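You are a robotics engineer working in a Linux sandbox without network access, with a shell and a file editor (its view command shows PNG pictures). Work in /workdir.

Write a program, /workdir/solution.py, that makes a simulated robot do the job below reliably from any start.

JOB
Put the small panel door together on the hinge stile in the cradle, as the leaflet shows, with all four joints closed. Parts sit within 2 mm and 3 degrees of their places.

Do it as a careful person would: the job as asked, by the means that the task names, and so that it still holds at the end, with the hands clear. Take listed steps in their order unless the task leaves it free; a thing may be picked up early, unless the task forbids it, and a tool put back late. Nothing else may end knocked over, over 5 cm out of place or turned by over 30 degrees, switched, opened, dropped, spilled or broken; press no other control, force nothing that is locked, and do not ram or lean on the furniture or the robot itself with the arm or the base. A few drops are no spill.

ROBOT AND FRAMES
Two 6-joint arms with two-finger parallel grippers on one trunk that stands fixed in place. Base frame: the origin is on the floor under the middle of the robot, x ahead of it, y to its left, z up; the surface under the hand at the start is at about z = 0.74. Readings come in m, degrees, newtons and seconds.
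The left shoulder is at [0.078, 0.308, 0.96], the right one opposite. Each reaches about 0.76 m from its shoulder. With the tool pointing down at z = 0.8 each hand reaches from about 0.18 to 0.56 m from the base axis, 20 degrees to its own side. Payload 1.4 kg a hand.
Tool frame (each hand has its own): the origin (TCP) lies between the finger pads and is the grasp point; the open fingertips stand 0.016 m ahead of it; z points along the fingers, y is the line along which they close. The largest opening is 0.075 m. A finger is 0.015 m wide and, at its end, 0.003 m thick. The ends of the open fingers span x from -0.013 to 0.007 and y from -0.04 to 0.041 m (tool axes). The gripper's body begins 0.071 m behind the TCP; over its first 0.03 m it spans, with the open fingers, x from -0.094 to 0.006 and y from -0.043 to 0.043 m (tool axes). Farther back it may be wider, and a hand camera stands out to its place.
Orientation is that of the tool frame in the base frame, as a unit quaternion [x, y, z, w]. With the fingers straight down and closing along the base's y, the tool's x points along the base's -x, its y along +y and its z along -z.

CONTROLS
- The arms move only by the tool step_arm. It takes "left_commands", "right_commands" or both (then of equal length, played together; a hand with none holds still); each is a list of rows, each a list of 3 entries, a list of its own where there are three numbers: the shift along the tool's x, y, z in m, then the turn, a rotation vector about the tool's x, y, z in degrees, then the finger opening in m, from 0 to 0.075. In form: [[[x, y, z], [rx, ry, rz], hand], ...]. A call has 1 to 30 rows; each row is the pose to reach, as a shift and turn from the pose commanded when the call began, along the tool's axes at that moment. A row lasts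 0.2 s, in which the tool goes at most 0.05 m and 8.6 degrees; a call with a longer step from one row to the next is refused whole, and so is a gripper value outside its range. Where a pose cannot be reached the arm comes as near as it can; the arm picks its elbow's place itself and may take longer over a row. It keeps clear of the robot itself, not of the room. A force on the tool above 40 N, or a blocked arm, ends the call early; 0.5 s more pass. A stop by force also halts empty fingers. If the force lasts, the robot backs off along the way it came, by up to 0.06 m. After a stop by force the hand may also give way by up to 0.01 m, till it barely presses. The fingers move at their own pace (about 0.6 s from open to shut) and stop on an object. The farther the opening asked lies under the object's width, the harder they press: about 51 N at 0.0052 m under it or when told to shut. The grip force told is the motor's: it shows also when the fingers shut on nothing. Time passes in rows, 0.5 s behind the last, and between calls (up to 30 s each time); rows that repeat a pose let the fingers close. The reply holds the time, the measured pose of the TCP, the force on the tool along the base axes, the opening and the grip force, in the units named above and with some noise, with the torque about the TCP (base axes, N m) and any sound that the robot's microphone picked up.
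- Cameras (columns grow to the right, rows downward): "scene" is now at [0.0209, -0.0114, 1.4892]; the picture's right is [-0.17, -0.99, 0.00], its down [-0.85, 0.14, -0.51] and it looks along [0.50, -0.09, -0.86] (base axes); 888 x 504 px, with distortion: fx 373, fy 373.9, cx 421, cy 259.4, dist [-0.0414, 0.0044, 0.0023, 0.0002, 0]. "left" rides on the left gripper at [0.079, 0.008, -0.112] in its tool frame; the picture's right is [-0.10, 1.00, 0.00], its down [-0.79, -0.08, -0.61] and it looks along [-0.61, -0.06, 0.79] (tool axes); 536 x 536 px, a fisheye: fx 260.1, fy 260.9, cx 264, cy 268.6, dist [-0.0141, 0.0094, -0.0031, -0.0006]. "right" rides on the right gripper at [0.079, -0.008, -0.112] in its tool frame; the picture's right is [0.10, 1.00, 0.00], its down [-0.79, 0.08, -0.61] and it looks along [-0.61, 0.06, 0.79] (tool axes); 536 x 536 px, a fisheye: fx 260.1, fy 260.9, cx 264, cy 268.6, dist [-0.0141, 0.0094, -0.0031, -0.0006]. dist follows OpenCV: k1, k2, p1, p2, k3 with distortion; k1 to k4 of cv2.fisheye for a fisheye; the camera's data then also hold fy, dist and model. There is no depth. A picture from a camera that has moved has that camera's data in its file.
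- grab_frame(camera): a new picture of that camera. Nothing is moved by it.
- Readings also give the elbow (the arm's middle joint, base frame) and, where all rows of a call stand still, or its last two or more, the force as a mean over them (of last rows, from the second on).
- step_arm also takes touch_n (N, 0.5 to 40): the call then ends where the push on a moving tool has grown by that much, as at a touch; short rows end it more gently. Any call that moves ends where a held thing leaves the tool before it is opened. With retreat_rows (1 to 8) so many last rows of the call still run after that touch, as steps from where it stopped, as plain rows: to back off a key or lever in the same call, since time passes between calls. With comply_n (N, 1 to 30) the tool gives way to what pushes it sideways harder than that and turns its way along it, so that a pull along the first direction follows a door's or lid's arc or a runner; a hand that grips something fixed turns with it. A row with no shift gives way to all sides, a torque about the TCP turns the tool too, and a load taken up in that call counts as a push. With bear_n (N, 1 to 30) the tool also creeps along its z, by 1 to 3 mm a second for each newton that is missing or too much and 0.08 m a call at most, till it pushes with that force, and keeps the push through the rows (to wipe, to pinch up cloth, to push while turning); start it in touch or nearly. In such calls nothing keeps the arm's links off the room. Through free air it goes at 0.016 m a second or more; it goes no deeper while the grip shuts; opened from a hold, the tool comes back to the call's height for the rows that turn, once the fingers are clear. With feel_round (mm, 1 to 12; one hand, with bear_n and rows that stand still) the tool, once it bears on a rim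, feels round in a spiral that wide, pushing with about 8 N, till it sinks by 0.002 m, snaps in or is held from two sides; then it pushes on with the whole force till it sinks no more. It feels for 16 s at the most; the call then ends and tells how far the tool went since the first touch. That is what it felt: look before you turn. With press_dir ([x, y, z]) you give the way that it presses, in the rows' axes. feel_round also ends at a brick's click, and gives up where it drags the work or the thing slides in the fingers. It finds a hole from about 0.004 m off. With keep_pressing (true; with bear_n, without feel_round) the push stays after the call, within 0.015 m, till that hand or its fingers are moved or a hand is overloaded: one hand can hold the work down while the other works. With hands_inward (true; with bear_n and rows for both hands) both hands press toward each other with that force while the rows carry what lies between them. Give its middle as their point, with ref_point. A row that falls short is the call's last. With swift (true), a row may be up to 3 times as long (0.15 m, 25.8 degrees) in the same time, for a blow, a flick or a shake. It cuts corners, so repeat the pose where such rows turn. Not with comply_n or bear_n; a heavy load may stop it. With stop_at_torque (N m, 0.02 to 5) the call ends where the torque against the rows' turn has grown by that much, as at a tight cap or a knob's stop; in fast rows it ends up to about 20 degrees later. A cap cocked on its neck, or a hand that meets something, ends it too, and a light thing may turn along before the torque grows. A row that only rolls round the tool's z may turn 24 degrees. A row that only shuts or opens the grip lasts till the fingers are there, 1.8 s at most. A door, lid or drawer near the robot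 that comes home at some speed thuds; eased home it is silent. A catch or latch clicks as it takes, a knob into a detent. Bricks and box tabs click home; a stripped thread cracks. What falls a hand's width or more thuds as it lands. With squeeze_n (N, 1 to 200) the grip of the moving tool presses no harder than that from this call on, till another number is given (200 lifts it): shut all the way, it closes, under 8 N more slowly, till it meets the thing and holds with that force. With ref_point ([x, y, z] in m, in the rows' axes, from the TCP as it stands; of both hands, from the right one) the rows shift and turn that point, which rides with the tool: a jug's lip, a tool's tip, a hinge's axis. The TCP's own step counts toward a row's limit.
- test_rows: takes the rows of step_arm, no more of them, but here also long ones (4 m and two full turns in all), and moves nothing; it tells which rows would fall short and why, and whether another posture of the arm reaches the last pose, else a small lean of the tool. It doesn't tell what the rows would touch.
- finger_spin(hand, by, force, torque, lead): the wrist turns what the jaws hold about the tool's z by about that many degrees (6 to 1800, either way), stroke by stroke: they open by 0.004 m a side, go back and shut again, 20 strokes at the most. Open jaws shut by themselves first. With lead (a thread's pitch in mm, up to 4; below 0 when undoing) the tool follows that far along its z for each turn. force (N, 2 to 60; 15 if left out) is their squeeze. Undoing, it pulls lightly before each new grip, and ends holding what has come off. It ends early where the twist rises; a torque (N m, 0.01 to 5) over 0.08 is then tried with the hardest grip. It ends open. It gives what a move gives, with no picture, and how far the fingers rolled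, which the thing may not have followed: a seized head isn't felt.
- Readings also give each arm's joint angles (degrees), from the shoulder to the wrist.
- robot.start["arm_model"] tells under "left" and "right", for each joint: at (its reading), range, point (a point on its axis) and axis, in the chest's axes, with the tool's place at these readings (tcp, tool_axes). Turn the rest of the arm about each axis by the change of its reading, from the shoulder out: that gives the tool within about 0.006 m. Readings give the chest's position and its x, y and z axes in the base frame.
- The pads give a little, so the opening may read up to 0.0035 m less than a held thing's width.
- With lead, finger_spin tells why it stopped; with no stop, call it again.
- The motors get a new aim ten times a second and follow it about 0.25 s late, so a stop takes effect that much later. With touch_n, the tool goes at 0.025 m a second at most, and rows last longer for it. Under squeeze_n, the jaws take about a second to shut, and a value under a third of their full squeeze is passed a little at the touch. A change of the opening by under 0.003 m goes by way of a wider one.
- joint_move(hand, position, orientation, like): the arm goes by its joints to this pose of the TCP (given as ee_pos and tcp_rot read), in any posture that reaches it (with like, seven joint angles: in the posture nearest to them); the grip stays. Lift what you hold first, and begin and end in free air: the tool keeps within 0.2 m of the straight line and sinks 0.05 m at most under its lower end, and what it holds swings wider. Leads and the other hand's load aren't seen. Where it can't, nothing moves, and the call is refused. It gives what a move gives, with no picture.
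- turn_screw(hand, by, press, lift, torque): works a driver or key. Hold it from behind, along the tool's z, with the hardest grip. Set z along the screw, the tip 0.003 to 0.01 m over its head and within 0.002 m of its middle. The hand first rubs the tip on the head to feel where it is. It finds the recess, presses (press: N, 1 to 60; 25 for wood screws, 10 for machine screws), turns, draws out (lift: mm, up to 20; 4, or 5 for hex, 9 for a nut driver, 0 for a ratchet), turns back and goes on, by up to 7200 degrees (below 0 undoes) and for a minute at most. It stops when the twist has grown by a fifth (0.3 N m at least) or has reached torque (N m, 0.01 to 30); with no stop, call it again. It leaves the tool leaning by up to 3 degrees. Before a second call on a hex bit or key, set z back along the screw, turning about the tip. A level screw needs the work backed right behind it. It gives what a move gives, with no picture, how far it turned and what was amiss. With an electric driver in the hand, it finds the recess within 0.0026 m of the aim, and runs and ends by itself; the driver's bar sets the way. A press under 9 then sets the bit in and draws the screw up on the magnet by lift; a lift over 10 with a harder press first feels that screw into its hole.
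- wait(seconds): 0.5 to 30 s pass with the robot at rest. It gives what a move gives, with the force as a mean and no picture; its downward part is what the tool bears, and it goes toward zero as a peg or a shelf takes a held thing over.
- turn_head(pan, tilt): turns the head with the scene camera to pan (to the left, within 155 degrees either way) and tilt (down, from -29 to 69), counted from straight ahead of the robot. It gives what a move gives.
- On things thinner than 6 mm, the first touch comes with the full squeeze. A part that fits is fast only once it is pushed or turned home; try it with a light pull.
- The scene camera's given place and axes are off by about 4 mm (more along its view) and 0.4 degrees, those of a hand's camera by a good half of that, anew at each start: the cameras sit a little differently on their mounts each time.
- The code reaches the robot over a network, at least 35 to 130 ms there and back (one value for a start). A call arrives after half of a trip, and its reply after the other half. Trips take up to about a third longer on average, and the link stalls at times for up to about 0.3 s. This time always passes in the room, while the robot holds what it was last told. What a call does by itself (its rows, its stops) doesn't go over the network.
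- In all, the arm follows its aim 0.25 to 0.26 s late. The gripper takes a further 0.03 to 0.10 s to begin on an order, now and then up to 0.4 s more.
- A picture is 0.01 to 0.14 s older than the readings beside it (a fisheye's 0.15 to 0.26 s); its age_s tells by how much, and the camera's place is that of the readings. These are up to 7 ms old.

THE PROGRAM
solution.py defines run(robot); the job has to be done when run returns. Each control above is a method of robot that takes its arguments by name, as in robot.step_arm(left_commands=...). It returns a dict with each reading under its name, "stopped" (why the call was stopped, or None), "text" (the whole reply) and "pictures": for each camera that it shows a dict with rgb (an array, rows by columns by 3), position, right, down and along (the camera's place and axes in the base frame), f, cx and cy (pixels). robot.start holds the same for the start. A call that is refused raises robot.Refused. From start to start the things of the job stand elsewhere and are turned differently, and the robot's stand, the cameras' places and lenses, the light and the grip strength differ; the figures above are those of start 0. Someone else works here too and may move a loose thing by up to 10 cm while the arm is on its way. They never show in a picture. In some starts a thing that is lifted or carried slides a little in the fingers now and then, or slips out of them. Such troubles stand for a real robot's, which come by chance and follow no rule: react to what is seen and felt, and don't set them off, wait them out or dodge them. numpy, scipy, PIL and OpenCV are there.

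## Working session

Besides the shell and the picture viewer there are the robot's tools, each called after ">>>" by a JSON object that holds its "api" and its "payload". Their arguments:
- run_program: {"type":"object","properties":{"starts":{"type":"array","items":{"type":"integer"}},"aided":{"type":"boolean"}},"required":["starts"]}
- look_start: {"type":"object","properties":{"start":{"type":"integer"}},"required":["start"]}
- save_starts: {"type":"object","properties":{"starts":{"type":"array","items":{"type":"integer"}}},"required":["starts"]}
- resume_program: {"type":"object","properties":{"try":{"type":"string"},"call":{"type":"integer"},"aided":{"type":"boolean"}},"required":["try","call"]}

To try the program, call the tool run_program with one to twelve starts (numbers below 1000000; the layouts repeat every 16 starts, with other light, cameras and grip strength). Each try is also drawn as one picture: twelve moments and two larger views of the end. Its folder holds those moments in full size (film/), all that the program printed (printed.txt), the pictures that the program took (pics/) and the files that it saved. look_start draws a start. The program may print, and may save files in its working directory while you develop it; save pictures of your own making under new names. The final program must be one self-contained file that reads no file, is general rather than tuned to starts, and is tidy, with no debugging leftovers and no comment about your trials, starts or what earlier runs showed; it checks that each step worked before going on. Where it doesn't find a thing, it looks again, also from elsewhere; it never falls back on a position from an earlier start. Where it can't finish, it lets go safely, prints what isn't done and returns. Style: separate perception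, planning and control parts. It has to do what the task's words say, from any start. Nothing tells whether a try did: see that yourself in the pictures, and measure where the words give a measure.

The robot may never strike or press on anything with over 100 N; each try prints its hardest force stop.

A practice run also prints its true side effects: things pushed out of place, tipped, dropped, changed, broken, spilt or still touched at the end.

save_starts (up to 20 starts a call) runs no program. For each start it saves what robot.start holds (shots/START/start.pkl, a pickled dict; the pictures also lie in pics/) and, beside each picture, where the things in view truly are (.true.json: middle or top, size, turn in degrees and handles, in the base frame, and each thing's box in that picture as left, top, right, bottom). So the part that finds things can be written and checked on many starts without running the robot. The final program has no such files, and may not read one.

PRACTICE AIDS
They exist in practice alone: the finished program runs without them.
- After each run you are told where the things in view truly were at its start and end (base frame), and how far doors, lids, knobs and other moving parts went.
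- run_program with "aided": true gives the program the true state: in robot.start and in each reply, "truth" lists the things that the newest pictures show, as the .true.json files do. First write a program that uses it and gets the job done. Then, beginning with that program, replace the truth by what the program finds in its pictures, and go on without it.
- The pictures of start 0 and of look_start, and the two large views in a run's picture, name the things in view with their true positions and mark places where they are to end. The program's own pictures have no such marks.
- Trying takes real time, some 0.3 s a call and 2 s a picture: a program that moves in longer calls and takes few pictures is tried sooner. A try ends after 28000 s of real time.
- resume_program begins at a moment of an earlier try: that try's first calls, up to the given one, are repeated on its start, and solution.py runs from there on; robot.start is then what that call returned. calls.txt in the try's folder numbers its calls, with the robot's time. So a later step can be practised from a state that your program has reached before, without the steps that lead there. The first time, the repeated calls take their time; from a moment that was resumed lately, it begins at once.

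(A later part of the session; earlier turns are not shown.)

```bash
cd /workdir/dev; cat p7_plan.py p8_control.py
```

```text
# ======================================================================================================
# Planning: clearance and paths
# ======================================================================================================

def part_balls(shape):
    """Balls along the rim of each of a part's flat blocks."""
    centres, radii = [], []
    for lo, hi in shape.blocks:
        r = (hi[1] - lo[1]) / 2
        xs, zs = (np.linspace(lo[k] + r, hi[k] - r, 2 + int((hi[k] - lo[k] - 2 * r) / (18 * MM))) for k in (0, 2))
        rim = [(x, 0, z) for x, z in itertools.product(xs, zs) if x in xs[[0, -1]] or z in zs[[0, -1]]]
        centres += rim
        radii += [r] * len(rim)
    return np.array(centres), np.array(radii)


def gaps(centres, radii, other_centres, other_radii):
    """Least gap between each of a stack of ball sets and one other set."""
    squared = (centres ** 2).sum(-1)[..., None] + (other_centres ** 2).sum(-1) - 2 * centres @ other_centres.T
    return (np.sqrt(np.maximum(squared, 0)) - radii[:, None] - other_radii).min((-1, -2))


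class Space:
    """The room that one arm has, with a given finger opening and load, among bodies and the other arm."""

    TIP_LEEWAY = 6 * MM
    TRUNK = Body('trunk', Shape([box(45, 45, (900, 1600)), box((-200, 130), 420, (800, 900)), box(100, 100, (500, 800))]), np.eye(4))

    def __init__(self, calibration, bench, bodies, width, load=None, other=None):
        self.calibration, self.bench, self.bodies = calibration, bench, list(bodies)
        self.other, self.loaded = other, load is not None
        self.centres, self.radii = hand_balls(width)
        self.tips = np.flatnonzero((self.centres[:, 2] > 0))
        if load is not None:
            centres, radii = part_balls(load.shape)
            self.centres, self.radii = np.vstack([self.centres, apply(load.T, centres)]), np.concatenate([self.radii, radii])

    def balls(self, q):
        calibration = self.calibration
        links, radii = arm_balls(calibration.side, q + calibration.bend(q))
        centres = np.concatenate([place(calibration.tool(q), self.centres), apply(calibration.base, links)], 1)
        return centres.astype(np.float32), np.concatenate([self.radii, radii]).astype(np.float32)

    def clearance(self, q):
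        """Least gap to anything for each of a stack of postures."""
        return np.concatenate([np.zeros(0)] + [self._clearance(q[i:i + 300]) for i in range(0, len(q), 300)])

    def _clearance(self, q):
        centres, radii = self.balls(q)
        height = self.bench.distance(centres) - radii
        height[:, self.tips] += self.TIP_LEEWAY
        gap = height.min(1)
        own = len(self.radii)
        gap = np.minimum(gap, (np.linalg.norm(centres[:, :own] - centres[:, own, None], axis=-1) - radii[:own] - radii[own]).min(1))
        for body in self.bodies + [self.TRUNK]:
            balls = np.r_[:own, own + 4:len(radii)] if body is self.TRUNK else slice(None)
            gap = np.minimum(gap, (body.distance(centres[:, balls]) - radii[balls]).min(1))
        return gap if self.other is None else np.minimum(gap, gaps(centres, radii, *self.other) - 5 * MM)

    def rate(self, poses):
        """Joint angles, joint slack in degrees and clearance for each of a stack of tool poses."""
        q = self.calibration.joints(poses)
        room, gap = slack(q), np.full(len(q), -1.0)
        gap[room > 0] = self.clearance(q[room > 0])
        return q, room, gap

    def way_out(self, q, margin):
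        """Postures, from q on, along the straight line that best leads into the open; a part in a seat goes up."""
        tool, first = self.calibration.tool(q), self.clearance(q[None])[0]
        back, reaches = -tool[:3, 2], np.arange(0, 0.17 if self.loaded else 0.11, 0.005)
        ways = [UP] if self.loaded and first < 0 else [back, unit(UP + back + 1e-3 * EX), UP, unit(UP - EX)]
        best = -np.inf, q[None]
        for direction in ways if first < margin else []:
            way, room, gap = self.rate(np.array([shifted(tool, reach * direction) for reach in reaches]))
            way[0], gap[0], room[0] = q, first, 1
            count = np.cumprod((room > 0) & ((gap > first - 2 * MM) | (len(ways) == 1))).sum()
            gap = np.minimum(gap[:count], margin)
            best = max(best, (gap.sum() + gap.max() * (len(reaches) - count), way[:gap.argmax() + 1]), key=lambda option: option[0])
        return best[1]

    def path(self, start, goal, margin):
        """Postures to pass on a clear way: straight out of a tight start, through the open, and straight into a tight goal."""
        out, back = self.way_out(start, margin), self.way_out(goal, margin)[::-1]
        return [*out[1::2], out[-1], *self._crossing(out[-1], back[0], margin), *back[1:-1:2], goal]

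    def _crossing(self, start, goal, margin):
        """Postures to pass on a clear way; close to its ends the way may be as tight as they are."""
        ends = np.array([start, goal])
        tight, spots = self.clearance(ends) - 2 * MM, self.calibration.tool(ends)
        weights = np.array([1, 1, 0.7, 0.5, 0.4, 0.25])

        def clear(a, b):
            q = np.linspace(a, b, 2 + int(np.abs((b - a) * weights).sum() / (2.5 * DEG)))
            tools = self.calibration.tool(q)
            away = np.linalg.norm(tools[:, None, :3] - spots[:, :3], axis=-2) @ [0.05, 0.05, 0.05, 1]
            return (self.clearance(q) >= np.minimum(margin, (tight + 0.25 * away).min(1))).all()

        if clear(start, goal):
            return [goal]
        random, trees = np.random.default_rng(1), [[(start, None)], [(goal, None)]]
        for attempt in range(1500):
            grown, met = trees[attempt % 2], trees[1 - attempt % 2]
            if attempt % 6 < 4:
                T = self.calibration.tool(grown[random.integers(len(grown))][0])
                aim = self.calibration.joints(nudged(T, random.normal([-.04, 0, .07, 0, 0, 0], [.06, .06, .06, .25, .25, .25])))
            else:
                aim = random.uniform(np.array([-60, -30, 50, -70, 20, -110]) * DEG, np.array([70, 50, 160, 80, 160, 110]) * DEG)
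            if slack(aim) < 3:
                continue
            near = min(grown, key=lambda node: np.linalg.norm((node[0] - aim) * weights))
            aim = near[0] + (aim - near[0]) * min(1, 30 * DEG / np.linalg.norm((aim - near[0]) * weights))
            if not clear(near[0], aim):
                continue
            grown.append((aim, near))
            far = min(met, key=lambda node: np.linalg.norm((node[0] - aim) * weights))
            if clear(aim, far[0]):
                way = self._trace(grown[-1])[::-1] + self._trace(far)
                return self._shorten(way[::-1] if attempt % 2 else way, clear)
        raise Trouble(f'no clear way for the {self.calibration.side} arm')

    @staticmethod
    def _trace(node):
        way = []
        while node is not None:
            way.append(node[0])
            node = node[1]
        return way

    @staticmethod
    def _shorten(way, clear):
        kept, i = [], 0
        while i < len(way) - 1:
            i = next(j for j in range(len(way) - 1, i, -1) if j == i + 1 or clear(way[i], way[j]))
            kept.append(way[i])
        return kept


def viewpoint(space, current, targets, hiders, merit, margin, distance=(0.13, 0.3)):
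    """The merit and the posture for the best look at the target points; merit rates a stack of camera positions."""
    calibration, random = space.calibration, np.random.default_rng(2)
    count, middle = 6000, targets.mean(0)
    sight = random.normal(size=(count, 3))
    sight[:, 2] = -np.abs(sight[:, 2]) + 0.1
    sight /= np.linalg.norm(sight, axis=1, keepdims=True)
    eyes = middle - sight * random.uniform(distance[0], distance[1] + 0.15, (count, 1))
    down = np.cross(sight, np.cross(UP + 0.8 * EX + 0.7 * random.normal(size=(count, 3)), sight))
    down /= np.linalg.norm(down, axis=1, keepdims=True)
    askew = Rotation.from_rotvec(random.uniform([-0.65, -0.35, 0], [-0.25, 0.35, 0], (count, 3))).as_matrix()
    cameras = np.tile(np.eye(4), (count, 1, 1))
    cameras[:, :3, :3], cameras[:, :3, 3] = np.stack([np.cross(down, sight), down, sight], -1) @ askew, eyes
    q, room, gap = space.rate(cameras @ inv(calibration.mount))
    local = (targets - eyes[:, None]) @ cameras[:, :3, :3]
    local /= np.linalg.norm(local, axis=-1, keepdims=True)
    framed = (local[..., 2] > np.cos(53 * DEG)) & (local[..., 1] < -0.14 + 0.35 * np.maximum(np.abs(local[..., 0]) - 0.35, 0))
    score = (merit(eyes) + 4 * framed.mean(1) + 0.03 * np.minimum(room, 15) - 0.25 * np.abs(q - current).sum(1) / np.pi
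             - 8 * np.maximum(np.linalg.norm(eyes - middle, axis=1) - distance[1], 0))
    order = [i for i in np.argsort(-np.nan_to_num(score, nan=-99)) if room[i] > 5 and gap[i] > margin][:250]
    hidden = [np.any([body.hides(eyes[i], targets) for body in hiders], 0).mean() for i in order]
    return max(((score[i] - 6 * share, q[i]) for i, share in zip(order, hidden)), key=lambda found: found[0], default=(-np.inf, None))


# ======================================================================================================
# Control: moving the arms
# ======================================================================================================

class Arm:
    """Drives one arm by its joint angles and keeps track of what it was told and what it holds."""

    TREMOR = np.array([0.42, 1.1, -0.9, 0.65, 0.55, 0.55]) * DEG

    def __init__(self, robot, side):
        self.robot, self.side, self.calibration = robot, side, Calibration(side)
        self.grip, self.load, self.girth, self.bias = OPEN, None, 0, np.zeros(6)
        self._note(robot.start)
        self.aim = self.q

    def _note(self, reply):
        T = pose(Rotation.from_quat(reply[self.side + '_tcp_rot']).as_matrix(), reply[self.side + '_ee_pos'])
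        q = joints(self.side, T)
        read = np.delete(reply[self.side + '_joint angles'], 2) * DEG
        self.q = q if np.abs(q - read).max() < 0.5 * DEG else read
        self.width, self.force = reply[self.side + '_grip_width'], np.array(reply[self.side + '_ft_force'])

    @property
    def tool(self):
        return self.calibration.tool(self.q)

    @property
    def margin(self):
        """The room to keep from things on the way, which shrinks as the arm is calibrated."""
        return 0.02 + 0.035 / (1 + len(self.calibration.postures)) ** 2

    @property
    def held(self):
        return self.load.at(self.tool @ self.load.T)

    def links(self):
        centres, radii = arm_balls(self.side, (self.q + self.calibration.bend(self.q))[None])
        return apply(self.calibration.base, centres[0]), radii

    def synchronise(self):
        """Commands the present pose outright, so that later steps count from a known one."""
        self.aim = np.clip(self.q, Q_LOW + DEG, Q_HIGH - DEG)
        T = forward(self.side, self.aim)
        try:
            self._note(self.robot.joint_move(hand=self.side, position=T[:3, 3].tolist(),
                                             orientation=Rotation.from_matrix(T[:3, :3]).as_quat().tolist()))
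        except self.robot.Refused:
            pass

    def play(self, postures):
        """Passes through the postures, one row each unless a step is too long for that."""
        rows, last = [], self.aim
        for q in postures:
            q = np.clip(q, Q_LOW + 0.3 * DEG, Q_HIGH - 0.3 * DEG)
            q[2] = max(q[2], FOREARM_SET + 4 * DEG)
            for count in itertools.count(1):
                steps = np.linspace(last, q, count + 1)
                tools = forward(self.side, steps)
                moves = np.array([apart(a, b) for a, b in zip(tools, tools[1:])])
                if (moves.max(0) <= [0.04, 8 * DEG]).all() and np.abs(q - last).max() / count < 12 * DEG:
                    break
            rows += list(steps[1:])
            last = q
        for first in range(0, len(rows), 30):
            back, batch = inv(forward(self.side, self.aim)), rows[first:first + 30]
            commands = [[D[:3, 3].tolist(), (rotvec(D) / DEG).tolist(), self.grip] for D in back @ forward(self.side, batch)]
            reply = self.robot.step_arm(**{self.side + '_commands': commands})
            self._note(reply)
            self.aim = self.q if reply['stopped'] else batch[-1]
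            if self.load and self.width < 0.35 * self.girth:
                name, self.load = self.load.name, None
                raise Trouble(f'the {name} has slipped out of the {self.side} hand')
            if reply['stopped']:
                raise Trouble(f'the {self.side} arm was stopped: {reply["stopped"]}')

    def tremble(self, way, fading=10, lead=0):
        """Follows the readings in way with a tremor, which frees the joints of their friction and then fades."""
        rows = np.array(list(way) + [way[-1]] * (fading + 1)) + self.bias + lead
        size = np.concatenate([np.full(len(way), 0.9), np.linspace(1, 0.35, fading), [0]])
        self.play(rows + np.outer(size * (-1) ** (np.arange(len(rows)) // 2), self.TREMOR))

    def settle(self, way, tolerance=1.2 * MM, tries=2):
        """Follows the readings in way through free air and comes to rest at the last, learning the joints' sag."""
        for _ in range(tries):
            self.tremble(way)
            error = way[-1] - self.q
            shift, turn = apart(forward(self.side, way[-1]), forward(self.side, self.q))
            if shift > 4 * MM: note('  settle', error / DEG * 10, f'{shift / MM:.1f}mm {turn / DEG:.2f}', 'bias', self.bias / DEG * 10)  #D
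            if shift > 18 * MM or turn > 4 * DEG:
                raise Trouble(f'the {self.side} arm is held back')
            self.bias = np.clip(self.bias + np.where(np.abs(error) > 0.3 * DEG, 0.8, 0.5) * error, -4 * DEG, 4 * DEG)
            if shift + 0.08 * turn < tolerance:
                break
            way = way[-1:]

    def line(self, T, step=6 * MM):
        """Readings along the straight way from the present true pose to T."""
        start = self.tool
        shift, turn = apart(T, start)
        count = max(1, int(np.ceil(max(shift / step, turn / (step / 0.15)))))
        q = self.calibration.joints(np.array([blend(start, T, (i + 1) / count) for i in range(count)]))
        if not (slack(q) > -2).all():
            raise Trouble(f'the {self.side} arm cannot reach')
        return list(q)

    def glide(self, T, **options):
        """Goes straight through free air to the true pose T."""
        self.settle(self.line(T), **options)

    def effort(self, force, point, q=None):
        """The lead of the command over the joints, now or at q, at which the tool exerts a force at a point."""
        return jacobian(self.side, self.q if q is None else q, point)[:3].T @ force / STIFFNESS

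        self.grip = float(np.clip(opening, 0, OPEN))
        self.play([self.aim] * 3)
```

```bash
cd /workdir/dev; cat p7z_steps.py
```

```text
# ======================================================================================================
# Planning: how to hold a part and bring it to its place
# ======================================================================================================

Grip = collections.namedtuple('Grip', 'T width opening askew', defaults=[None])
Plan = collections.namedtuple('Plan', 'merit steps')
NO_PLAN = Plan(-np.inf, [])
RISE = 0.032


class Grips:
    """All ways to hold a shape by two opposite faces: the tool's pose in the shape's frame, the width and the firmness."""

    PAD = np.array([(x, 0, z) for x in (-6, 0, 5) for z in (14, 10, 6, 2, -2, -6)]) * MM
    TIP = np.array([(-8, 0, 16), (7, 0, 16)]) * MM

    def __init__(self, shape):
        half, e, columns = shape.blocks[0, 1], np.eye(3), []
        centres, radii = hand_balls(OPEN)
        solid = centres[:, 2] < -0.07
        for axis in np.flatnonzero(half < 0.03):
            a, b = (axis + 1) % 3, (axis + 2) % 3
            ticks = [np.linspace(-1, 1, 5 if half[k] < 0.03 else 7 if half[k] < 0.06 else 13) * (half[k] - min(8 * MM, 0.4 * half[k])) for k in (a, b)]
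            spots = np.array([pose(None, u * e[a] + v * e[b]) for u, v in itertools.product(*ticks)])
            turns = np.array([frame((0, 0, 0), np.cos(turn) * e[a] + np.sin(turn) * e[b], flip * e[axis])
                              for turn, flip in itertools.product(np.arange(0, 360, 7.5) * DEG, (1, -1))])
            stack = backed((spots[:, None] @ turns).reshape(-1, 4, 4), 8 * MM)
            covered = (np.abs(place(stack, self.PAD)) < half).all(-1).mean(1)
            room = (Body('part', shape, np.eye(4)).distance(place(stack, centres[solid])) - radii[solid]).min(1)
            keep = (covered > 0.45) & (room > 9 * MM)
            kinds = axis * len(turns) + np.tile(np.arange(len(turns)), len(spots))
            firmness = covered - 1 - 4 * np.linalg.norm(stack[:, :3, 3], axis=1)
            shallow = (np.abs(place(stack, self.TIP)) < half - 2.5 * MM).all((1, 2))
            columns.append([v[keep] for v in (stack, np.full(len(stack), 2 * half[axis]), firmness, kinds, shallow)])
        self.poses, self.widths, self.firmness, self.kinds, self.shallow = map(np.concatenate, zip(*columns))

    def including(self, grip):
        """A copy with one more grip at its end."""
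        more = copy.copy(self)
        for name, value in dict(poses=grip.T, widths=grip.width, firmness=0, kinds=-1, shallow=False).items():
            setattr(more, name, np.concatenate([getattr(self, name), [value]]))
        return more

    def shortlist(self, merit, reaches=1):
        """The best usable grip for each direction of the hand and each of so many reaches along the part."""
        order = np.argsort(-merit)[:np.isfinite(merit).sum()]
        kinds = 3 * self.kinds + (reaches > 1) * np.sign(np.round(self.poses[:, :3, 3].sum(1) / 0.12))
        return order[np.unique(kinds[order], return_index=True)[1]]


def backed(poses, distance):
    """Tool poses drawn back along their own z."""
    return poses @ pose(None, -distance * UP)


def raised(poses, height):
    return pose(None, height * UP) @ poses


def touching(spot, y, roll, tilt):
    """The tool's pose with its fingertips on a level face at the spot, tilted about y and rolled by so many degrees."""
    T = backed(frame(spot, -UP, y) @ pose(rot(EY * tilt * DEG) @ rot(UP * roll * DEG)), 0.016)
    return raised(T, spot[2] - apply(T, np.array(list(itertools.product((-8, 7), (-3, 3), (16,)))) * MM)[:, 2].min())


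def pressing(calibrations, bench, bodies, spot):
    """The side and the tool pose with which the spot is best pressed from above."""
    options = []
    for side, calibration in calibrations.items():
        across = np.cross(UP, spot - [0.06, 0.3 * SIDES[side], 0])
        tools = np.array([touching(spot, across, roll, tilt) for roll in (0, -45, 45) for tilt in range(0, -71, -7)])
        _, room, gap = Space(calibration, bench, bodies, 0).rate(np.concatenate([raised(tools, 0.008), raised(tools, 0.03)]))
        room, gap = room.reshape(2, -1).min(0), gap.reshape(2, -1).min(0)
        merit = np.where((room > 2) & (gap > 3 * MM), np.minimum(room, 10) / 40 - tools[:, 2, 2], -np.inf)
        options.append((merit.max(), side, tools[merit.argmax()]))
    merit, side, T = max(options, key=lambda option: option[0])
    if not np.isfinite(merit):
        raise Trouble('no hand reaches the spot to press on')
    return side, T


def over_bench(bench, tools):
    """Whether the camera and the middle of the fingertips are off the bench, for each of a stack of tool poses."""
    return (bench.distance(place(tools, np.array([CAMERA_BALLS[-1, :3], 0.015 * UP]))) > [CAMERA_BALLS[-1, 3], 0]).all(1)


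def ease(calibration, bench, bodies, tools, widths, rise=RISE):
    """How easily an arm takes or leaves a part with the tool at each of the poses: merit, at best 0, and finger opening."""
    shape = tools.shape[:-2]
    tools, widths = tools.reshape(-1, 4, 4), np.broadcast_to(widths, shape).ravel()
    merit, opening = np.full(len(tools), -np.inf), np.zeros(len(tools))
    index = np.flatnonzero(over_bench(bench, tools))
    index = index[slack(calibration.joints(raised(tools[index], rise))) > 1]
    tools = tools[index]
    q = calibration.joints(np.stack([tools, raised(tools, rise), backed(tools, 0.02), backed(tools, 0.04)], 1))
    room = slack(q).min(1)
    for width in np.unique(widths):
        rows = np.flatnonzero((room > 1) & (widths[index] == width))
        shut = Space(calibration, bench, bodies, width).clearance(q[rows, 0])
        rows, shut = rows[shut > 2 * MM], shut[shut > 2 * MM]
        for spare in (14 * MM, 9 * MM, 5.5 * MM):
            gap = np.minimum(shut, Space(calibration, bench, bodies, width + 2 * spare).clearance(q[rows].reshape(-1, 6)).reshape(-1, 4).min(1))
            value = np.sqrt(np.minimum(room[rows] / 12, 1)) + 2 * np.sqrt(np.clip(np.minimum(gap, spare) / (11 * MM), 0, 1)) - 3
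            better = (gap > 2 * MM) & (value > merit[index[rows]])
            merit[index[rows[better]]], opening[index[rows[better]]] = value[better], width + 2 * spare
            rows, shut = rows[gap < np.minimum(shut, 9 * MM)], shut[gap < np.minimum(shut, 9 * MM)]
    return merit.reshape(shape), opening.reshape(shape)


def in_sight(tools, mount, points):
    """For each of a stack of tool poses, the share of the points that its camera sees past the fingers."""
    cameras = tools @ mount
    local = directions((points - cameras[:, None, :3, 3]) @ cameras[:, :3, :3])
    return ((local[..., 2] > np.cos(54 * DEG)) & (local[..., 1] < -0.12 + 0.6 * np.maximum(np.abs(local[..., 0]) - 0.2, 0))).mean(1)


class Seat:
    """Where a part is to be set down: its pose, the two feet that lead the way, and their heights in mm on the way down."""

    def __init__(self, home, axes, feet, heights, flips=(), short=(0,), snug=True):
        self.home, self.axes, self.feet, self.heights = home, axes[:3, :3], apply(axes, feet), np.array(heights) * MM
        self.goals = [home] + [home @ pose(rot(axis * np.pi)) for axis in flips]
        self.short, self.snug, self.top, self.entered = short, snug, self.heights.max(), False

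    @classmethod
    def in_door(cls, shape, cradle, end=0):
        if shape is RAIL:
            return cls(cradle @ pose(rot(UP * np.pi * (end > 0)), [end * 0.1175, 0, 0.055]), cradle, [(end * 0.1175, 0, -0.022)] * 2,
                       [(28, 28), (17, 17), (9, 9), (0, 0)], [EX])
        if shape is PANEL:
            return cls(cradle @ pose(None, 0.055 * UP), cradle, [(-0.1, 0, -0.007), (0.1, 0, -0.007)],
                       [(145, 145), (131, 131), (122, 126), (112, 120), (108, 110), (60, 60), (13, 13), (0, 0)], [EX, EY, UP], (0, 0.012, 0.025, 0.04))
        return cls(cradle @ pose(None, 0.1325 * UP), cradle, [(-0.1175, 0, 0.11), (0.1175, 0, 0.11)],
                   [(29, 29), (26, 31), (17, 25), (17, 17), (9, 9), (0, 0)], [UP])

    @classmethod
    def at_rest(cls, shape, T):
        """On the bench, or in a slot of the panel rest if the part is above the bench there."""
        floor = (shape.corners @ T[2, :3]).min()
        if T[2, 3] + floor < TABLE_Z + 2 * MM:
            return cls(T, pose(None, T[:3, 3]), [floor * UP] * 2, [(20, 20), (0, 0)], snug=False)
        depth = 22 if shape is PANEL else 12
        return cls(T, T, [(-0.06, 0, floor), (0.06, 0, floor)], [(depth + 7, depth + 7), (depth - 5, depth + 2), (depth - 6, depth - 6), (0, 0)])

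    def rest_of_way(self, T):
        """This seat for a part at T that is on its way in already."""
        rest, now = copy.copy(self), self.offsets(T)[:, 2]
        rest.heights = np.vstack([now, self.heights[(self.heights < now - 2 * MM).all(1) | ~self.heights.any(1)]])
        rest.goals, rest.top, rest.entered = [self.nearest(T)], now.max(), True
        rest.short = [short for short in self.short if short < max(now.min() - 0.01, MM)]
        return rest

    def nearest(self, T):
        return min(self.goals, key=lambda goal: apart(goal, T)[1])

    def offsets(self, T):
        """Where each foot of a part at T is from its place, along the seat's axes."""
        return (apply(T @ inv(self.nearest(T)), self.feet) - self.feet) @ self.axes

    def pose(self, goal, offsets):
        """The part's pose at which its feet have these offsets."""
        moves, span = np.asarray(offsets) @ self.axes.T, self.feet[1] - self.feet[0]
        turn = np.cross(span, moves[1] - moves[0]) / max(span @ span, 1e-6)
        return shifted(turned(goal, turn, self.feet.mean(0)), moves.mean(0))

    def holds(self, T, height=3.5 * MM):
        """Whether a part at T is in this seat and no higher than that."""
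        offsets = self.offsets(T)
        return apart(self.nearest(T), T)[1] < 8 * DEG and np.abs(offsets[:, :2]).max() < 6 * MM and offsets[:, 2].max() < height


class Planner:
    """Chooses arm, grip and steps in between that bring one part from where it is to one of the fittings."""

    GRIPS = {shape: Grips(shape) for shape in (RAIL, PANEL, STILE)}
    DETOUR = 0.8

    def __init__(self, calibrations, bench, bodies, part, seats, holder=None):
        """holder is the side and the grip, if the part is in a hand already."""
        self.calibrations, self.bench, self.bodies, self.part, self.holder = calibrations, bench, bodies, part, holder
        self.grips = self.GRIPS[part.shape] if holder is None else self.GRIPS[part.shape].including(holder[1])
        self.fits = {side: self._fits(side, seats) for side in calibrations}
        self.flat = part.shape is PANEL and abs(part.T[2, 1]) > 0.96 and holder is None
        self.rise = 0 if any(seat.entered for seat in seats) else 0.07 if self.flat else RISE
        self.approaches, self.possible = self._askew() if self.flat else (self.grips.poses, np.ones(len(self.grips.poses), bool))

    def _askew(self):
        """No hand gets level with a panel that lies flat, so it comes from a little above; the panel swings into line on lifting."""
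        up, poses = self.part.T[2, :3], self.grips.poses.copy()
        lean = np.maximum(17 * DEG + np.arcsin(poses[:, :3, 2] @ up), 0)
        poses[:, :3, :3] = Rotation.from_rotvec(directions(np.cross(up, poses[:, :3, 2])) * lean[:, None]).as_matrix() @ poses[:, :3, :3]
        centres, radii = hand_balls(0.034)
        return poses, (self.part.at(np.eye(4)).distance(place(poses, centres)) - radii).min(1) > 5 * MM

    def _ease(self, side, T, chosen=slice(None), rise=RISE, taking=False):
        """Merit and opening for the chosen grips, with the part at T or at each of a stack of poses."""
        tools = T[..., None, :, :] @ (self.approaches if taking else self.grips.poses)[chosen]
        return ease(self.calibrations[side], self.bench, self.bodies, tools, self.grips.widths[chosen], rise)

    def _takes(self, side):
        if self.holder is None:
            merit, opening = self._ease(side, self.part.T, rise=self.rise, taking=True)
            return np.where(self.possible, merit, -np.inf), opening
        merit = np.full(len(self.grips.poses), -np.inf)
        merit[-1] = 0 if side == self.holder[0] else -np.inf
        return merit, np.zeros(len(merit))

    def _fits(self, side, seats):
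        """For each grip, the merit of fitting the part with it and the step that does so."""
        calibration, merits, steps = self.calibrations[side], [], []
        if not seats:
            return np.full(len(self.grips.poses), -np.inf), []
        for seat in seats:
            for goal, short in itertools.product(seat.goals, seat.short):
                merit, opening = self._ease(side, raised(goal, short), rise=seat.top + 4 * MM - short)
                seen = in_sight(goal @ self.grips.poses, calibration.mount, np.linspace(*seat.feet, 3) + 0.01 * UP)
                merits.append(merit + 0.7 * (seen - 1) + self.grips.firmness - 25 * short)
                steps.append((seat, goal, short, opening))
        return np.max(merits, 0), [('fit', side, *steps[k][:3], steps[k][3][i]) for i, k in enumerate(np.argmax(merits, 0))]

    def _grip(self, i, opening):
        return Grip(self.grips.poses[i], self.grips.widths[i], opening)

    def _take(self, side, i, opening):
        return 'take', side, self._grip(i, opening)._replace(askew=self.approaches[i] if self.flat else None), self.rise

    def _onward(self, places):
        """For each of a stack of resting poses, the merit of taking the part from there straight to its place."""
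        best = np.full(len(places), -np.inf)
        for side, (merit, _) in self.fits.items():
            chosen = self.grips.shortlist(np.where(self.grips.shallow, merit, -np.inf), 3)
            best = np.maximum(best, (self._ease(side, places, chosen)[0] + merit[chosen]).max(1, initial=-np.inf))
        return best

    def _resting_places(self):
        """Poses at which the part can be left: on the bench, or in its slot in the panel rest."""
        shape, places = self.part.shape, []
        if shape is not PANEL:
            random, count = np.random.default_rng(3), 2500
            stances = [stance(shape, roll, 90) for roll in (0, 180)] + ([stance(shape)] if shape is STILE else [stance(shape, roll, 90) for roll in (90, 270)])
            spots = random.uniform([0.28, -0.5, 0], [0.64, 0.55, 0], (count, 3))
            poses = spun(np.array(stances)[random.integers(len(stances), size=count)], random.uniform(0, 2 * np.pi, count), spots)
            inside = self.bench.inside(place(poses, shape.corners[0])).min(1)
            places += list(poses[np.minimum(self.room(poses), inside) > 0.025][:300])
        for rest in self.bodies:
            if rest.shape is PANEL_REST and shape is not RAIL:
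                places += [rest.T @ pose(rot(UP * turn), SLOTS[shape] + along * EX) for turn in (0, np.pi) for along in (0, -0.03, 0.03)]
        return np.array(places).reshape(-1, 4, 4)

    def room(self, poses):
        """The gap between the part at each of the poses and the other things."""
        centres, radii = part_balls(self.part.shape)
        points = place(poses, centres).astype(np.float32)
        return (np.min([body.distance(points) for body in self.bodies], 0) - radii).min(1)

    def worth(self, places):
        """How good each of a stack of poses, all in the part's present stance, is for going on from."""
        grips, tools = self.grips, self.part.T @ self.grips.poses
        if self.part.shape is PANEL:
            merit = np.where(self.possible & (np.abs(grips.poses[:, 0, 3]) > 0.075), grips.firmness, -np.inf)
        else:
            merit = np.where((np.abs(tools[:, 2, 1]) < 0.5) & over_bench(self.bench, tools), grips.firmness, -np.inf)
        chosen = grips.shortlist(np.where(grips.shallow, merit, -np.inf), 3)
        taking = np.max([self._ease(side, places, chosen, self.rise, True)[0].max(1, initial=-np.inf) for side in self.calibrations], 0)
        return taking - 2 if self.flat else np.maximum(self._onward(places), taking - 2)

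    def _direct(self, takes):
        best = NO_PLAN
        for side, (merit, opening) in takes.items():
            total = merit + self.fits[side][0]
            i = total.argmax()
            if total[i] > best.merit:
                best = Plan(total[i], [self._take(side, i, opening[i]), self.fits[side][1][i]])
        return best

    def _relay(self, takes, dead_end):
        """Puts the part down where it can be taken with a better grip; dead_end is the merit of a place where it can't."""
        places, best = self._resting_places(), NO_PLAN
        onward = np.maximum(self._onward(places), dead_end - 10 * np.linalg.norm(places[:, :2, 3] - [0.4, 0.2], axis=1))
        for side, (merit, opening) in takes.items():
            chosen = self.grips.shortlist(merit + self.grips.firmness)
            if len(chosen) and len(places):
                lay, release = self._ease(side, places, chosen)
                total = (merit + self.grips.firmness)[chosen] + lay + onward[:, None] - self.DETOUR
                k, j = np.unravel_index(total.argmax(), total.shape)
                if total[k, j] > best.merit:
                    best = Plan(total[k, j], [self._take(side, chosen[j], opening[chosen[j]]),
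                                              ('fit', side, Seat.at_rest(self.part.shape, places[k]), places[k], 0, release[k, j])])
        return best

    def _hand_over(self, takes, giver, taker):
        """Passes the part through the air to the other hand, which fits it."""
        grips, (merit, opening), random, count = self.grips, takes[giver], np.random.default_rng(4), 1200
        first, second = grips.shortlist(merit + grips.firmness, 2), grips.shortlist(self.fits[taker][0], 2)
        if not len(first) or not len(second):
            return NO_PLAN
        centres, radii = hand_balls(0.05)
        room = np.array([gaps(place(grips.poses[second], centres), radii, apply(grips.poses[i], centres), radii) for i in first])
        pairs = np.where(room > 12 * MM, 30 * np.minimum(room - 0.04, 0), -np.inf) + (merit + grips.firmness)[first, None] + self.fits[taker][0][second]
        rows, columns = np.unravel_index(np.argsort(-pairs, axis=None)[:min(np.isfinite(pairs).sum(), 300)], pairs.shape)
        if not len(rows):
            return NO_PLAN
        picks = random.integers(len(rows), size=20 * count)
        first, second, merits = first[rows[picks]], second[columns[picks]], pairs[rows[picks], columns[picks]] - self.DETOUR
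        places = np.tile(np.eye(4), (len(picks), 1, 1))
        places[:, :3, :3] = Rotation.random(len(picks), random_state=4).as_matrix()
        places[:, :3, 3] = random.uniform([0.3, -0.12, 0.92], [0.48, 0.12, 1.12], (len(picks), 3))
        both = [(self.calibrations[side], places @ grips.poses[chosen], grips.widths[chosen]) for side, chosen in ((giver, first), (taker, second))]
        usable = np.flatnonzero(np.min([slack(c.joints(tools)) for c, tools, _ in both], 0) > 8)[:count]
        usable = usable[self.room(places[usable]) > 0.04]
        merits = merits[usable] + sum(ease(c, self.bench, self.bodies, tools[usable], widths[usable], 0.01)[0] for c, tools, widths in both)
        for k, total in sorted(zip(usable, merits), key=lambda item: -item[1])[:60]:
            (centres, radii), (other, other_radii) = (Space(c, None, [], 0.05).balls(c.joints(tools[k:k + 1])) for c, tools, _ in both)
            if gaps(centres, radii, other[0], other_radii)[0] > 12 * MM:
                i, j = first[k], second[k]
                return Plan(total, [self._take(giver, i, opening[i]), ('hand_over', giver, places[k], self._grip(j, grips.widths[j] + 0.028)),
                                    self.fits[taker][1][j]])
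        return NO_PLAN

    def put_down(self):
        """Any way to leave the part that is in a hand."""
        return self._relay({side: self._takes(side) for side in self.calibrations}, -20).steps[1:]

    def plan(self):
        takes = {side: self._takes(side) for side in self.calibrations}
        plans = [self._direct(takes)]
        if self.rise and plans[0].merit < -2:
            plans.append(self._relay(takes, -5))
        if self.rise and max(plan.merit for plan in plans) < -3:
            plans += [self._hand_over(takes, *sides) for sides in itertools.permutations(self.calibrations)]
        best = max(plans, key=lambda plan: plan.merit)
        if self.holder is None and self.rise and (max(merit.max() for merit, _ in takes.values()) < -0.8 or not best.steps):
            best = Slider(self).improve(best)
        return Plan(best.merit, best.steps[self.holder is not None:])


class Slider:
    """Plans how to slide a lying part under the fingertips to where it can be taken, on a grid of shifts and turns."""

    STEP, REACH = np.array([0.015, 0.015, 15 * DEG]), np.array([18, 28, 7])
    COST = np.array([2.5, 2.5, 0.25])
    TILTS = (0, -20, -32, -39, -43)  # Tilted farther, the fingers touch with their smooth backs instead of their pads.

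    def __init__(self, planner):
        self.planner, self.part = planner, planner.part
        self.moves = (np.indices(2 * self.REACH + 1).reshape(3, -1).T - self.REACH) * self.STEP
        self.places, self.here = self._moved(self.moves), len(self.moves) // 2
        self.least_room = min(planner.room(self.part.T[None])[0] - MM, 6 * MM)

    def _moved(self, moves):
        return spun(np.tile(self.part.T, (len(moves), 1, 1)), moves[:, 2], moves * [1, 1, 0])

    def _space(self, side, width):
        return Space(self.planner.calibrations[side], self.planner.bench, self.planner.bodies, width)

    def _top(self, offset):
        """The point of the part's upper face at a level offset from its middle."""
        column = self.part.T[:3, 3] + offset + np.outer(np.arange(0.06, -0.06, -0.5 * MM), UP)
        return column[np.argmax(self.part.distance(column) < 0)]

    def _passable(self):
        """The places at which the part lies free and safe on the bench, and a fingertip can get at it."""
        planner, half = self.planner, self.part.shape.blocks[0, 1]
        cells = np.flatnonzero(planner.bench.inside(self.places[:, :3, 3]) > (0.02 if self.part.shape is PANEL else 0.045))
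        cells = cells[planner.room(self.places[cells]) > self.least_room]
        passable, top = np.arange(len(self.places)) == self.here, self._top(0 * UP)[2]
        for along, tilt, side in itertools.product((0, 0.6, -0.6), (-43, -30, -10), SIDES):
            cells = cells[~passable[cells]]
            spots = place(self.places[cells], along * np.diag(half)[[half.argmax()]])[:, 0] * [1, 1, 0]
            headings = np.arctan2(spots[:, 1] - 0.3 * SIDES[side], spots[:, 0] - 0.06)
            tools = spun(np.tile(np.eye(4), (len(cells), 1, 1)), headings, spots) @ touching((top + 2 * MM) * UP, EY, 0, tilt)
            _, room, gap = self._space(side, 0).rate(tools)
            passable[cells] = (room > 1) & (gap > 5 * MM)
        return passable

    def _spread(self, values, passable):
        """For each place, the best of the values less the cost of sliding to where it holds."""
        size = 2 * self.REACH + 1
        costs = np.linalg.norm(np.moveaxis(np.indices((3, 3, 3)) - 1, 0, -1) * self.STEP * self.COST, axis=-1)
        values = np.maximum(values, -99).reshape(size)
        for _ in range(70):
            values = np.where(passable.reshape(size), ndimage.grey_dilation(values, structure=-costs, mode='nearest'), -99)
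        return values.ravel()

    def _values(self):
        """For each place, the merit of having the part there: to take it, or to slide it on."""
        passable = self._passable()
        cost = -self._spread(np.where(np.arange(len(passable)) == self.here, 0.0, -99), passable)
        cells = np.flatnonzero(cost < 50)
        if self.part.shape is PANEL:
            cells = cells[self.planner.bench.overhang(self.places[cells, :3, 3]) > -0.04]
        cells = cells[np.argsort(np.random.default_rng(5).exponential(size=len(cells)) * np.exp(4 * cost[cells]))[:400]]
        worth = np.full(len(passable), -np.inf)
        worth[[*cells, self.here]] = self.planner.worth(self.places[[*cells, self.here]])
        return worth, self._spread(worth, passable)

    def _fingertips(self, side, width):
        """Tool poses, in the part's frame, that put the tips of the open or shut fingers on its top, and how far off its middle."""
        T, half = self.part.T, self.part.shape.blocks[0, 1]
        axis, outward = unit(T[:3, half.argmax()] * [1, 1, 0]), unit((T[:3, 3] - [0.06, 0.3 * SIDES[side], 0]) * [1, 1, 0])
        across = np.cross(axis, UP) * np.sign(np.cross(axis, UP) @ outward + 1e-9)
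        breadth, length = np.abs(across @ T[:3, :3]) @ half, 0.8 * half.max() - 0.47 * width
        spots = [along * length * axis - near * max(breadth - 0.014, 0) * across for along in (0, -1, 1) for near in (0, 0.7, 1.15)]
        skews = (0,) if breadth < 0.02 else (0, -20, 20) if breadth < 0.04 else range(-75, 76, 30)
        turns = ([(np.cross(UP, across), skew, roll) for skew in skews for roll in (0, 180)] if width else
                 [(np.cross(UP, outward), 0, roll) for roll in (0, -45, 45, -75, 75, -105, 105)])
        choices = [(spot, turn, tilt) for spot, turn, tilt in itertools.product(map(self._top, spots), turns, self.TILTS)
                   if abs(turn[2]) in (0, 45, 180) or tilt >= -20]
        tools = np.array([touching(spot, rot(UP * skew * DEG) @ y, roll, tilt) for spot, (y, skew, roll), tilt in choices])
        off_middle = np.array([np.linalg.norm((choice[0] - T[:3, 3])[:2]) for choice in choices]) / half.max()
        _, room, gap = self._space(side, width).rate(np.concatenate([tools, raised(tools, 0.02)]))
        usable = ((room > 1) & (gap > 5 * MM)).reshape(2, -1).all(0)
        return inv(T) @ tools[usable], off_middle[usable]

    def _drag(self, side, width, values):
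        """The best single slide; the part can be turned only under two fingertips apart."""
        planner, (hands, off_middle) = self.planner, self._fingertips(side, width)
        near = np.linalg.norm(self.moves[:, :2], axis=1) < (0.2 if width else 0.14)
        values = np.where(near & ((width > 0) | (self.moves[:, 2] == 0)), values, -np.inf)
        cells = np.argsort(-values)[:np.isfinite(values).sum()]
        reached = slack(planner.calibrations[side].joints(self.places[cells[:2500], None] @ hands)).max(1, initial=0) > 1
        cells = cells[:2500][reached]
        if not len(cells):
            return NO_PLAN
        trails = np.stack([self._moved(s * self.moves[cells]) for s in np.linspace(0, 1, 9)], 1)
        free = np.flatnonzero(planner.room(trails.reshape(-1, 4, 4)).reshape(len(cells), -1).min(1) > self.least_room)[:250]
        cells, tools = cells[free], trails[free][:, None] @ hands[:, None]
        room = slack(planner.calibrations[side].joints(np.concatenate([tools, raised(tools[:, :, -1:], 0.02)], 2))).min(-1)
        supported = planner.bench.inside(tools[:, :, -1, :3, 3]) > 0.3 * width
        comfort = np.where((room > 1) & supported, np.sqrt(np.clip(room / 12, 0, 1)) - 1 - (0.5 if width else 1) * off_middle, -np.inf)
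        choice = np.argsort(-comfort - np.random.default_rng(6).uniform(0, 0.3, comfort.shape), axis=1)[:, :8]
        tools, comfort = tools[np.arange(len(cells))[:, None], choice], np.take_along_axis(comfort, choice, 1)
        comfort[self._space(side, width).rate(tools.reshape(-1, 4, 4))[2].reshape(tools.shape[:3]).min(-1, initial=1) < 5 * MM] = -np.inf
        if not np.isfinite(comfort).any():
            return NO_PLAN
        total = values[cells, None] + 0.4 * comfort - planner.DETOUR * (1 if width else 1.3)
        k, j = np.unravel_index(total.argmax(), total.shape)
        return Plan(total[k, j], [('drag', side, tools[k, j], width)])

    def improve(self, plan):
        """A slide, if that leads to something better than the plan."""
        if self.part.corners[:, 2].max() > TABLE_Z + 0.075:
            return plan
        worth, prospects = self._values()
        toppling = 1 + 5 * (np.abs(self.part.T[2, 0]) > 0.8 and self.part.shape is RAIL)
        costs = np.linalg.norm(self.moves * self.COST, axis=1)
        values = np.maximum(worth - toppling * costs, prospects - self.planner.DETOUR - 0.3 * costs)
        values[(prospects < prospects[self.here] + 0.03) | (prospects < -50)] = -np.inf
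        drag = max((self._drag(side, width, values) for side in SIDES for width in (0.055, 0)), key=lambda option: option.merit)
        return drag if drag.merit > max(plan.merit, worth[self.here] if plan.steps else -np.inf) else plan
```

```bash
cd /workdir/dev; cat p8z_hands.py
```

```text
# ======================================================================================================
# Control: looking, taking, sliding and fitting
# ======================================================================================================

PARKED = np.array([-55, -12, 115, 72, 90, 0]) * DEG


class Hands:
    """Carries out the steps of a plan with both arms, watching each as it goes."""

    def __init__(self, arms, sight):
        self.arms, self.sight = arms, sight

    def other(self, arm):
        return next(a for a in self.arms.values() if a is not arm)

    def space(self, arm, alone=False):
        other = self.other(arm)
        centres, radii = Space(other.calibration, None, [], other.width, other.load).balls(other.q[None])
        return Space(arm.calibration, self.sight.bench, self.sight.bodies, arm.width, arm.load, None if alone else (centres[0], radii))

    def travel(self, arm, q):
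        arm.calibration.correct()
        arm.play([posture + arm.bias for posture in self.space(arm).path(arm.q, q, arm.margin)])

    def park(self, arm):
        if np.abs(arm.q - PARKED).max() > 5 * DEG:
            self.travel(arm, PARKED)

    def go(self, arm, T):
        """Travels to the true tool pose T and comes to rest there."""
        arm.calibration.correct()
        q = arm.calibration.joints(T)
        if slack(q) < -1.5:
            raise Trouble(f'the {arm.side} arm cannot reach')
        self.travel(arm, q)
        arm.settle([q])

    def withdraw(self, arm):
        """Draws a hand that is among things straight out."""
        arm.tremble(self.space(arm).way_out(arm.q, 0.02), 4)

    def peek(self, arms, targets, merit, distance, unsure=(), room=0.01):
        """Looks at the target points with whichever of the arms gets the best view of them. Returns the fit."""
        options = []
        for arm in arms:
            arm.calibration.correct()
            options.append((*viewpoint(self.space(arm, True), arm.q, targets, self.sight.bodies, merit, arm.margin + room, distance), arm))
        _, q, arm = max(options, key=lambda option: option[0])
        if q is None:
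            raise Trouble('there is no place to look from')
        self.park(self.other(arm))
        self.travel(arm, q)
        arm.settle([q], tries=1)
        return self.sight.look([arm], unsure)

    def _behold(self, arm, part, unsure=False):
        """Looks at a part that the hand is closing in on, and forgets its place if it is not there."""
        if not self.sight.confirms(part, self.sight.look([arm], [part] * unsure)):
            part.doubtful = True
            raise Trouble(f'the {part.name} is not where it was')

    def _grasp(self, arm, part, grip):
        arm.set_grip(grip.opening)
        arm.calibration.correct()
        askew = grip.askew is not None
        stops = [backed(grip.askew if askew else grip.T, distance) for distance in (0.04, 0.018, 0)]
        way = self.space(arm).way_out(arm.calibration.joints(part.T @ stops[0]), 0.02)
        if len(way) > 2:
            stops.insert(0, inv(part.T) @ arm.calibration.tool(way[-1]))
        self.go(arm, part.T @ stops[0])
        part.cov = part.cov + spread([3, 3, 1], [0.5, 0.5, 2])
        self._behold(arm, part, True)
        for stop in stops[1:]:
            arm.glide(part.T @ stop)
            self._behold(arm, part)
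        if apart(arm.tool, part.T @ stops[-1])[0] > 2 * MM:
            arm.glide(part.T @ stops[-1])
        note('before close', difference(arm.tool, part.T @ stops[-1]) / ([MM] * 3 + [DEG] * 3))  #D
        arm.set_grip(0)
        note('width', arm.width)  #D
        if not -4 * MM < arm.width - grip.width < (12 if askew else 2) * MM:
            arm.set_grip(grip.opening)
            part.doubtful = True
            raise Trouble(f'the {arm.side} hand did not get hold of the {part.name}')
        self.sight.bodies.remove(part)
        part.anchor = None
        arm.load, arm.girth = part.at(inv(grip.T) if askew else inv(arm.tool) @ part.T), grip.width

    def _let_go(self, arm, opening):
        arm.load = None
        arm.set_grip(opening)
        arm.tremble(arm.line(backed(arm.tool, 0.04)), 0)

    def check_load(self, arm, eyes=None):
        """Measures how a part sits in the hand, searching more widely if it is not seen where it was."""
        for doubt in (spread(3, 3), spread(8, 8), spread(15, 18)):
            T, arm.load.cov = arm.load.T, doubt
            self.sight.look(eyes or [arm])
            if not arm.load.doubtful:
                return
            arm.load.T = T
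        raise Trouble(f'the {arm.load.name} is not as it should be in the hand')

    def set_down_here(self, arm):
        """Lowers the held part straight onto whatever is under it and lets go."""
        drops = np.array([raised(arm.tool, -drop) for drop in np.arange(0, 0.3, 3 * MM)])
        q, room, gap = self.space(arm).rate(drops)
        way = q[:max(1, np.cumprod((room > 0) & (gap > min(gap[0], 0) - MM)).sum())]
        arm.tremble(way, 2)
        self._let_go(arm, arm.girth + 0.02)

    def follow(self, part, steps):
        for action, *details in steps:
            getattr(self, action)(part, *details)

    def take(self, part, side, grip, rise):
        arm = self.arms[side]
        self.park(self.other(arm))
        self._grasp(arm, part, grip)
        T0 = arm.load.T  #D
        arm.tremble(arm.line(raised(arm.tool, rise), 4 * MM), 6)
        self.check_load(arm)
        note('in hand', difference(arm.load.T, T0) / ([MM] * 3 + [DEG] * 3), tru(self, arm.held))  #D

    def hand_over(self, part, side, T, grip):
        giver, taker = self.arms[side], self.other(self.arms[side])
        self.go(giver, T @ inv(giver.load.T))
        self.check_load(giver)
        part.T, part.cov, load, giver.load = giver.held.T, spread(4, 1.5), giver.load, None
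        self.sight.bodies.append(part)
        try:
            self._grasp(taker, part, grip)
        except Trouble:
            self.sight.bodies.remove(part)
            giver.load = load
            raise
        self._let_go(giver, giver.girth + 0.028)
        self.check_load(taker)
        self.park(giver)

    def drag(self, part, side, way, width):
        arm, planned = self.arms[side], part.T
        self.park(self.other(arm))
        arm.set_grip(width)
        self.go(arm, raised(way[0], 0.02))
        part.cov = part.cov + spread([3, 3, 1], [0.5, 0.5, 2])
        self._behold(arm, part, True)
        way = way + pose(np.zeros((3, 3)), (part.T - planned)[:3, 3] * [1, 1, 0]) * [[1], [1], [1], [0]]
        arm.glide(raised(way[0], 3 * MM))
        tips = apply(way[0], 0.016 * UP)
        arm.tremble(arm.line(way[0]), 4, arm.effort(-5 * UP, tips))
        start, shares = arm.tool, np.linspace(0, 1, 2 + int(np.dot(apart(*way[:2]), [1 / (6 * MM), 1 / (3 * DEG)])))[1:]
        trail = arm.calibration.joints(np.array([blend(a, b, s) for a, b in zip(way, way[1:]) for s in shares]))
        arm.tremble([q + arm.effort(-5 * UP, apply(arm.calibration.tool(q), 0.016 * UP), q) for q in trail], 3)
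        move = difference(arm.tool @ inv(start) @ part.T, part.T) * 0.9
        part.T, part.cov = nudged(part.T, move * [1, 1, 0, 0, 0, 1]), spread([10, 10, 0.5], [0.5, 0.5, 10])
        arm.tremble(arm.line(raised(arm.tool, 0.02)), 6)
        self._behold(arm, part, True)

    def _watcher(self, arm, seat):
        """Puts the other hand's camera where it sees the part's feet across the holding hand's line of sight."""
        watcher = self.other(arm)
        watcher.calibration.correct()
        feet = seat.feet + max(seat.top - 0.012, 0) * UP
        spot = feet.mean(0)
        targets = (feet[:, None] + np.array(list(itertools.product((-1, 1), repeat=3))) * 0.02).reshape(-1, 3)
        own = unit((arm.calibration.camera(arm.q)[:3, 3] - spot) * [1, 1, 0])
        way = arm.calibration.joints(np.array([raised(arm.tool, -drop) for drop in np.linspace(0, seat.top + 0.01, 4)] + [backed(arm.tool, 0.04)]))
        centres, radii = self.space(arm).balls(way[np.isfinite(way).all(1)])
        space = self.space(watcher)
        space.other = np.vstack(centres), np.tile(radii, len(centres))

        def merit(eyes):
            sight = directions(eyes - spot)
            return 4 * np.minimum(np.abs(np.cross(sight, own)[:, 2]), 0.75) - 12 * np.linalg.norm(eyes - spot, axis=1)

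        hiders = self.sight.bodies + [Body('hand', HAND_BLOCKS, raised(arm.tool, -0.012))]
        q = viewpoint(space, watcher.q, targets, hiders, merit, 0.025, (0.12, 0.25))[1]
        if q is None:
            return []
        self.travel(watcher, q)
        watcher.settle([q], tries=1)
        note('watcher', (watcher.calibration.camera(q)[:3, 3] - spot) @ seat.axes / MM, 'own', own @ seat.axes)  #D
        return [watcher]

    def fit(self, part, side, seat, goal, short, opening):
        """Lowers the held part into a seat, station by station, lets go short of it by so much and backs away."""
        arm, sight = self.arms[side], self.sight
        hand = (goal @ inv(arm.load.T) @ pose(None, -0.1 * UP))[:3, 3]
        far_first = 1 if seat.entered or np.argmax(np.linalg.norm(seat.feet - hand, axis=1)) == 0 else -1
        stations = [np.outer(np.maximum(heights[::far_first], short), UP) for heights in seat.heights]

        def tool_at(offsets):
            return seat.pose(goal, offsets) @ inv(arm.load.T)

        def measure():
            sight.look(eyes)
            if arm.load.doubtful:
                self.check_load(arm, eyes)
            offsets = seat.offsets(arm.held.T)
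            note('    feet', (offsets / MM).ravel(), 'tilt', rotvec(inv(goal) @ arm.held.T) / DEG, 'F', arm.force, tru(self, arm.held))  #D
            return offsets

        def line_up(offsets, tries):
            for _ in range(tries):
                arm.glide(tool_at(offsets))
                if np.abs(measure() - offsets)[:, :2].max() < 0.9 * MM:
                    break

        def feel_for_way(station, now, attempt):
            """Rubs the feet that are stuck to and fro under a light push, across the seat or along it."""
            stuck, across = now - station[:, 2] > 3 * MM, attempt % 2 == 0
            resting, push = np.outer(np.maximum(station[:, 2], now - 1.5 * MM), UP), 1.5 + 0.3 * attempt
            sideways, spot = (EY if across else EX) * seat.snug, (seat.feet + np.outer(now, UP))[stuck].mean(0)
            swing, sway = np.outer(stuck | (not across), sideways) * (2.5 + 0.4 * attempt) * MM, np.sin(np.linspace(0, 4 * np.pi, 21))
            way = arm.calibration.joints(np.array([tool_at(resting + s * swing) for s in sway]))
            way += np.outer(sway, arm.effort(min(0.12 * attempt, 0.45) * push * seat.axes @ sideways, spot))
            arm.tremble(way, 2, arm.effort(-push * UP, spot))
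            note('  jiggled', attempt, (seat.offsets(arm.held.T) / MM).ravel())  #D

        def lower(station):
            note('  station', station[:, 2] / MM)  #D
            for attempt in range(9):
                arm.tremble(arm.line(tool_at(station - 2 * MM * UP * (not seat.snug)), 2.5 * MM), 6)
                now = measure()[:, 2]
                if (now - station[:, 2]).max() < (3 if len(eyes) == 2 and attempt < 6 else 5.5 if attempt or not seat.snug else 3) * MM:
                    return
                if attempt % 3 == 2 and seat.snug:
                    arm.tremble(arm.line(tool_at(np.outer(now + 4 * MM, UP))), 8)
                    measure()
                feel_for_way(station, now, attempt)
            raise Trouble(f'the {part.name} does not go in')

        if not seat.entered:
            approach = max((0.002, 0.007, 0.012, 0.018, 0.025, 0.035), key=lambda rise: min(slack(arm.calibration.joints(raised(tool_at(stations[0]), rise))), 2) + rise)
            self.go(arm, raised(tool_at(stations[0]), approach))
        eyes = [arm] + (self._watcher(arm, seat) if seat.snug else [])
        arm.load.cov = spread(3, 3)
        measure()
        if seat.snug and arm.load.groove < -1:
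            raise Trouble(f'the groove of the {part.name} faces the wrong way')
        line_up(stations[0], 4 * (seat.snug and not seat.entered))
        checkpoint(self, 'hover_' + part.name[0] + part.name[-1])  #D
        for station, above in zip(stations[1:], stations):
            if (station != above).any():
                lower(station)
        part.groove = arm.load.groove
        part.T, part.cov = goal, spread([0.6, 0.6, 0.6 + 0.2 * short / MM], 0.4) if seat.snug else spread([2, 2, 0.3], [0.3, 0.3, 2])
        sight.bodies.append(part)
        self._let_go(arm, opening)
        arm.settle([arm.aim - arm.bias], tries=1)
        seen = sight.confirms(part, sight.look(eyes, [part]))
        note('placed', (seat.offsets(part.T) / MM).ravel(), tru(self, part))  #D
        if not seen:
            part.doubtful = True
            raise Trouble(f'the {part.name} is not where it was put')
        part.anchor = (spread([1, 1, 0.6], [1, 1, 0.7], goal), goal) if seat.snug and seat.holds(part.T) else None

    def press(self, side, T, force):
        """Pushes straight down with the shut fingertips, which touch at the tool pose T."""
        arm = self.arms[side]
        self.park(self.other(arm))
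        arm.set_grip(0)
        self.go(arm, raised(T, 0.025))
        self.sight.look([arm])
        arm.glide(raised(T, 4 * MM))
        way, tips = arm.line(T), apply(T, 0.016 * UP)
        for share in (0.3, 0.65, 1, 0.5, 0):
            arm.tremble(way, 3, arm.effort(-share * force * UP, tips))
            note('  press', share, difference(arm.tool, T)[:3] / MM, arm.force)  #D
            way = way[-1:]
        arm.tremble(arm.line(raised(T, 0.025)), 0)
```

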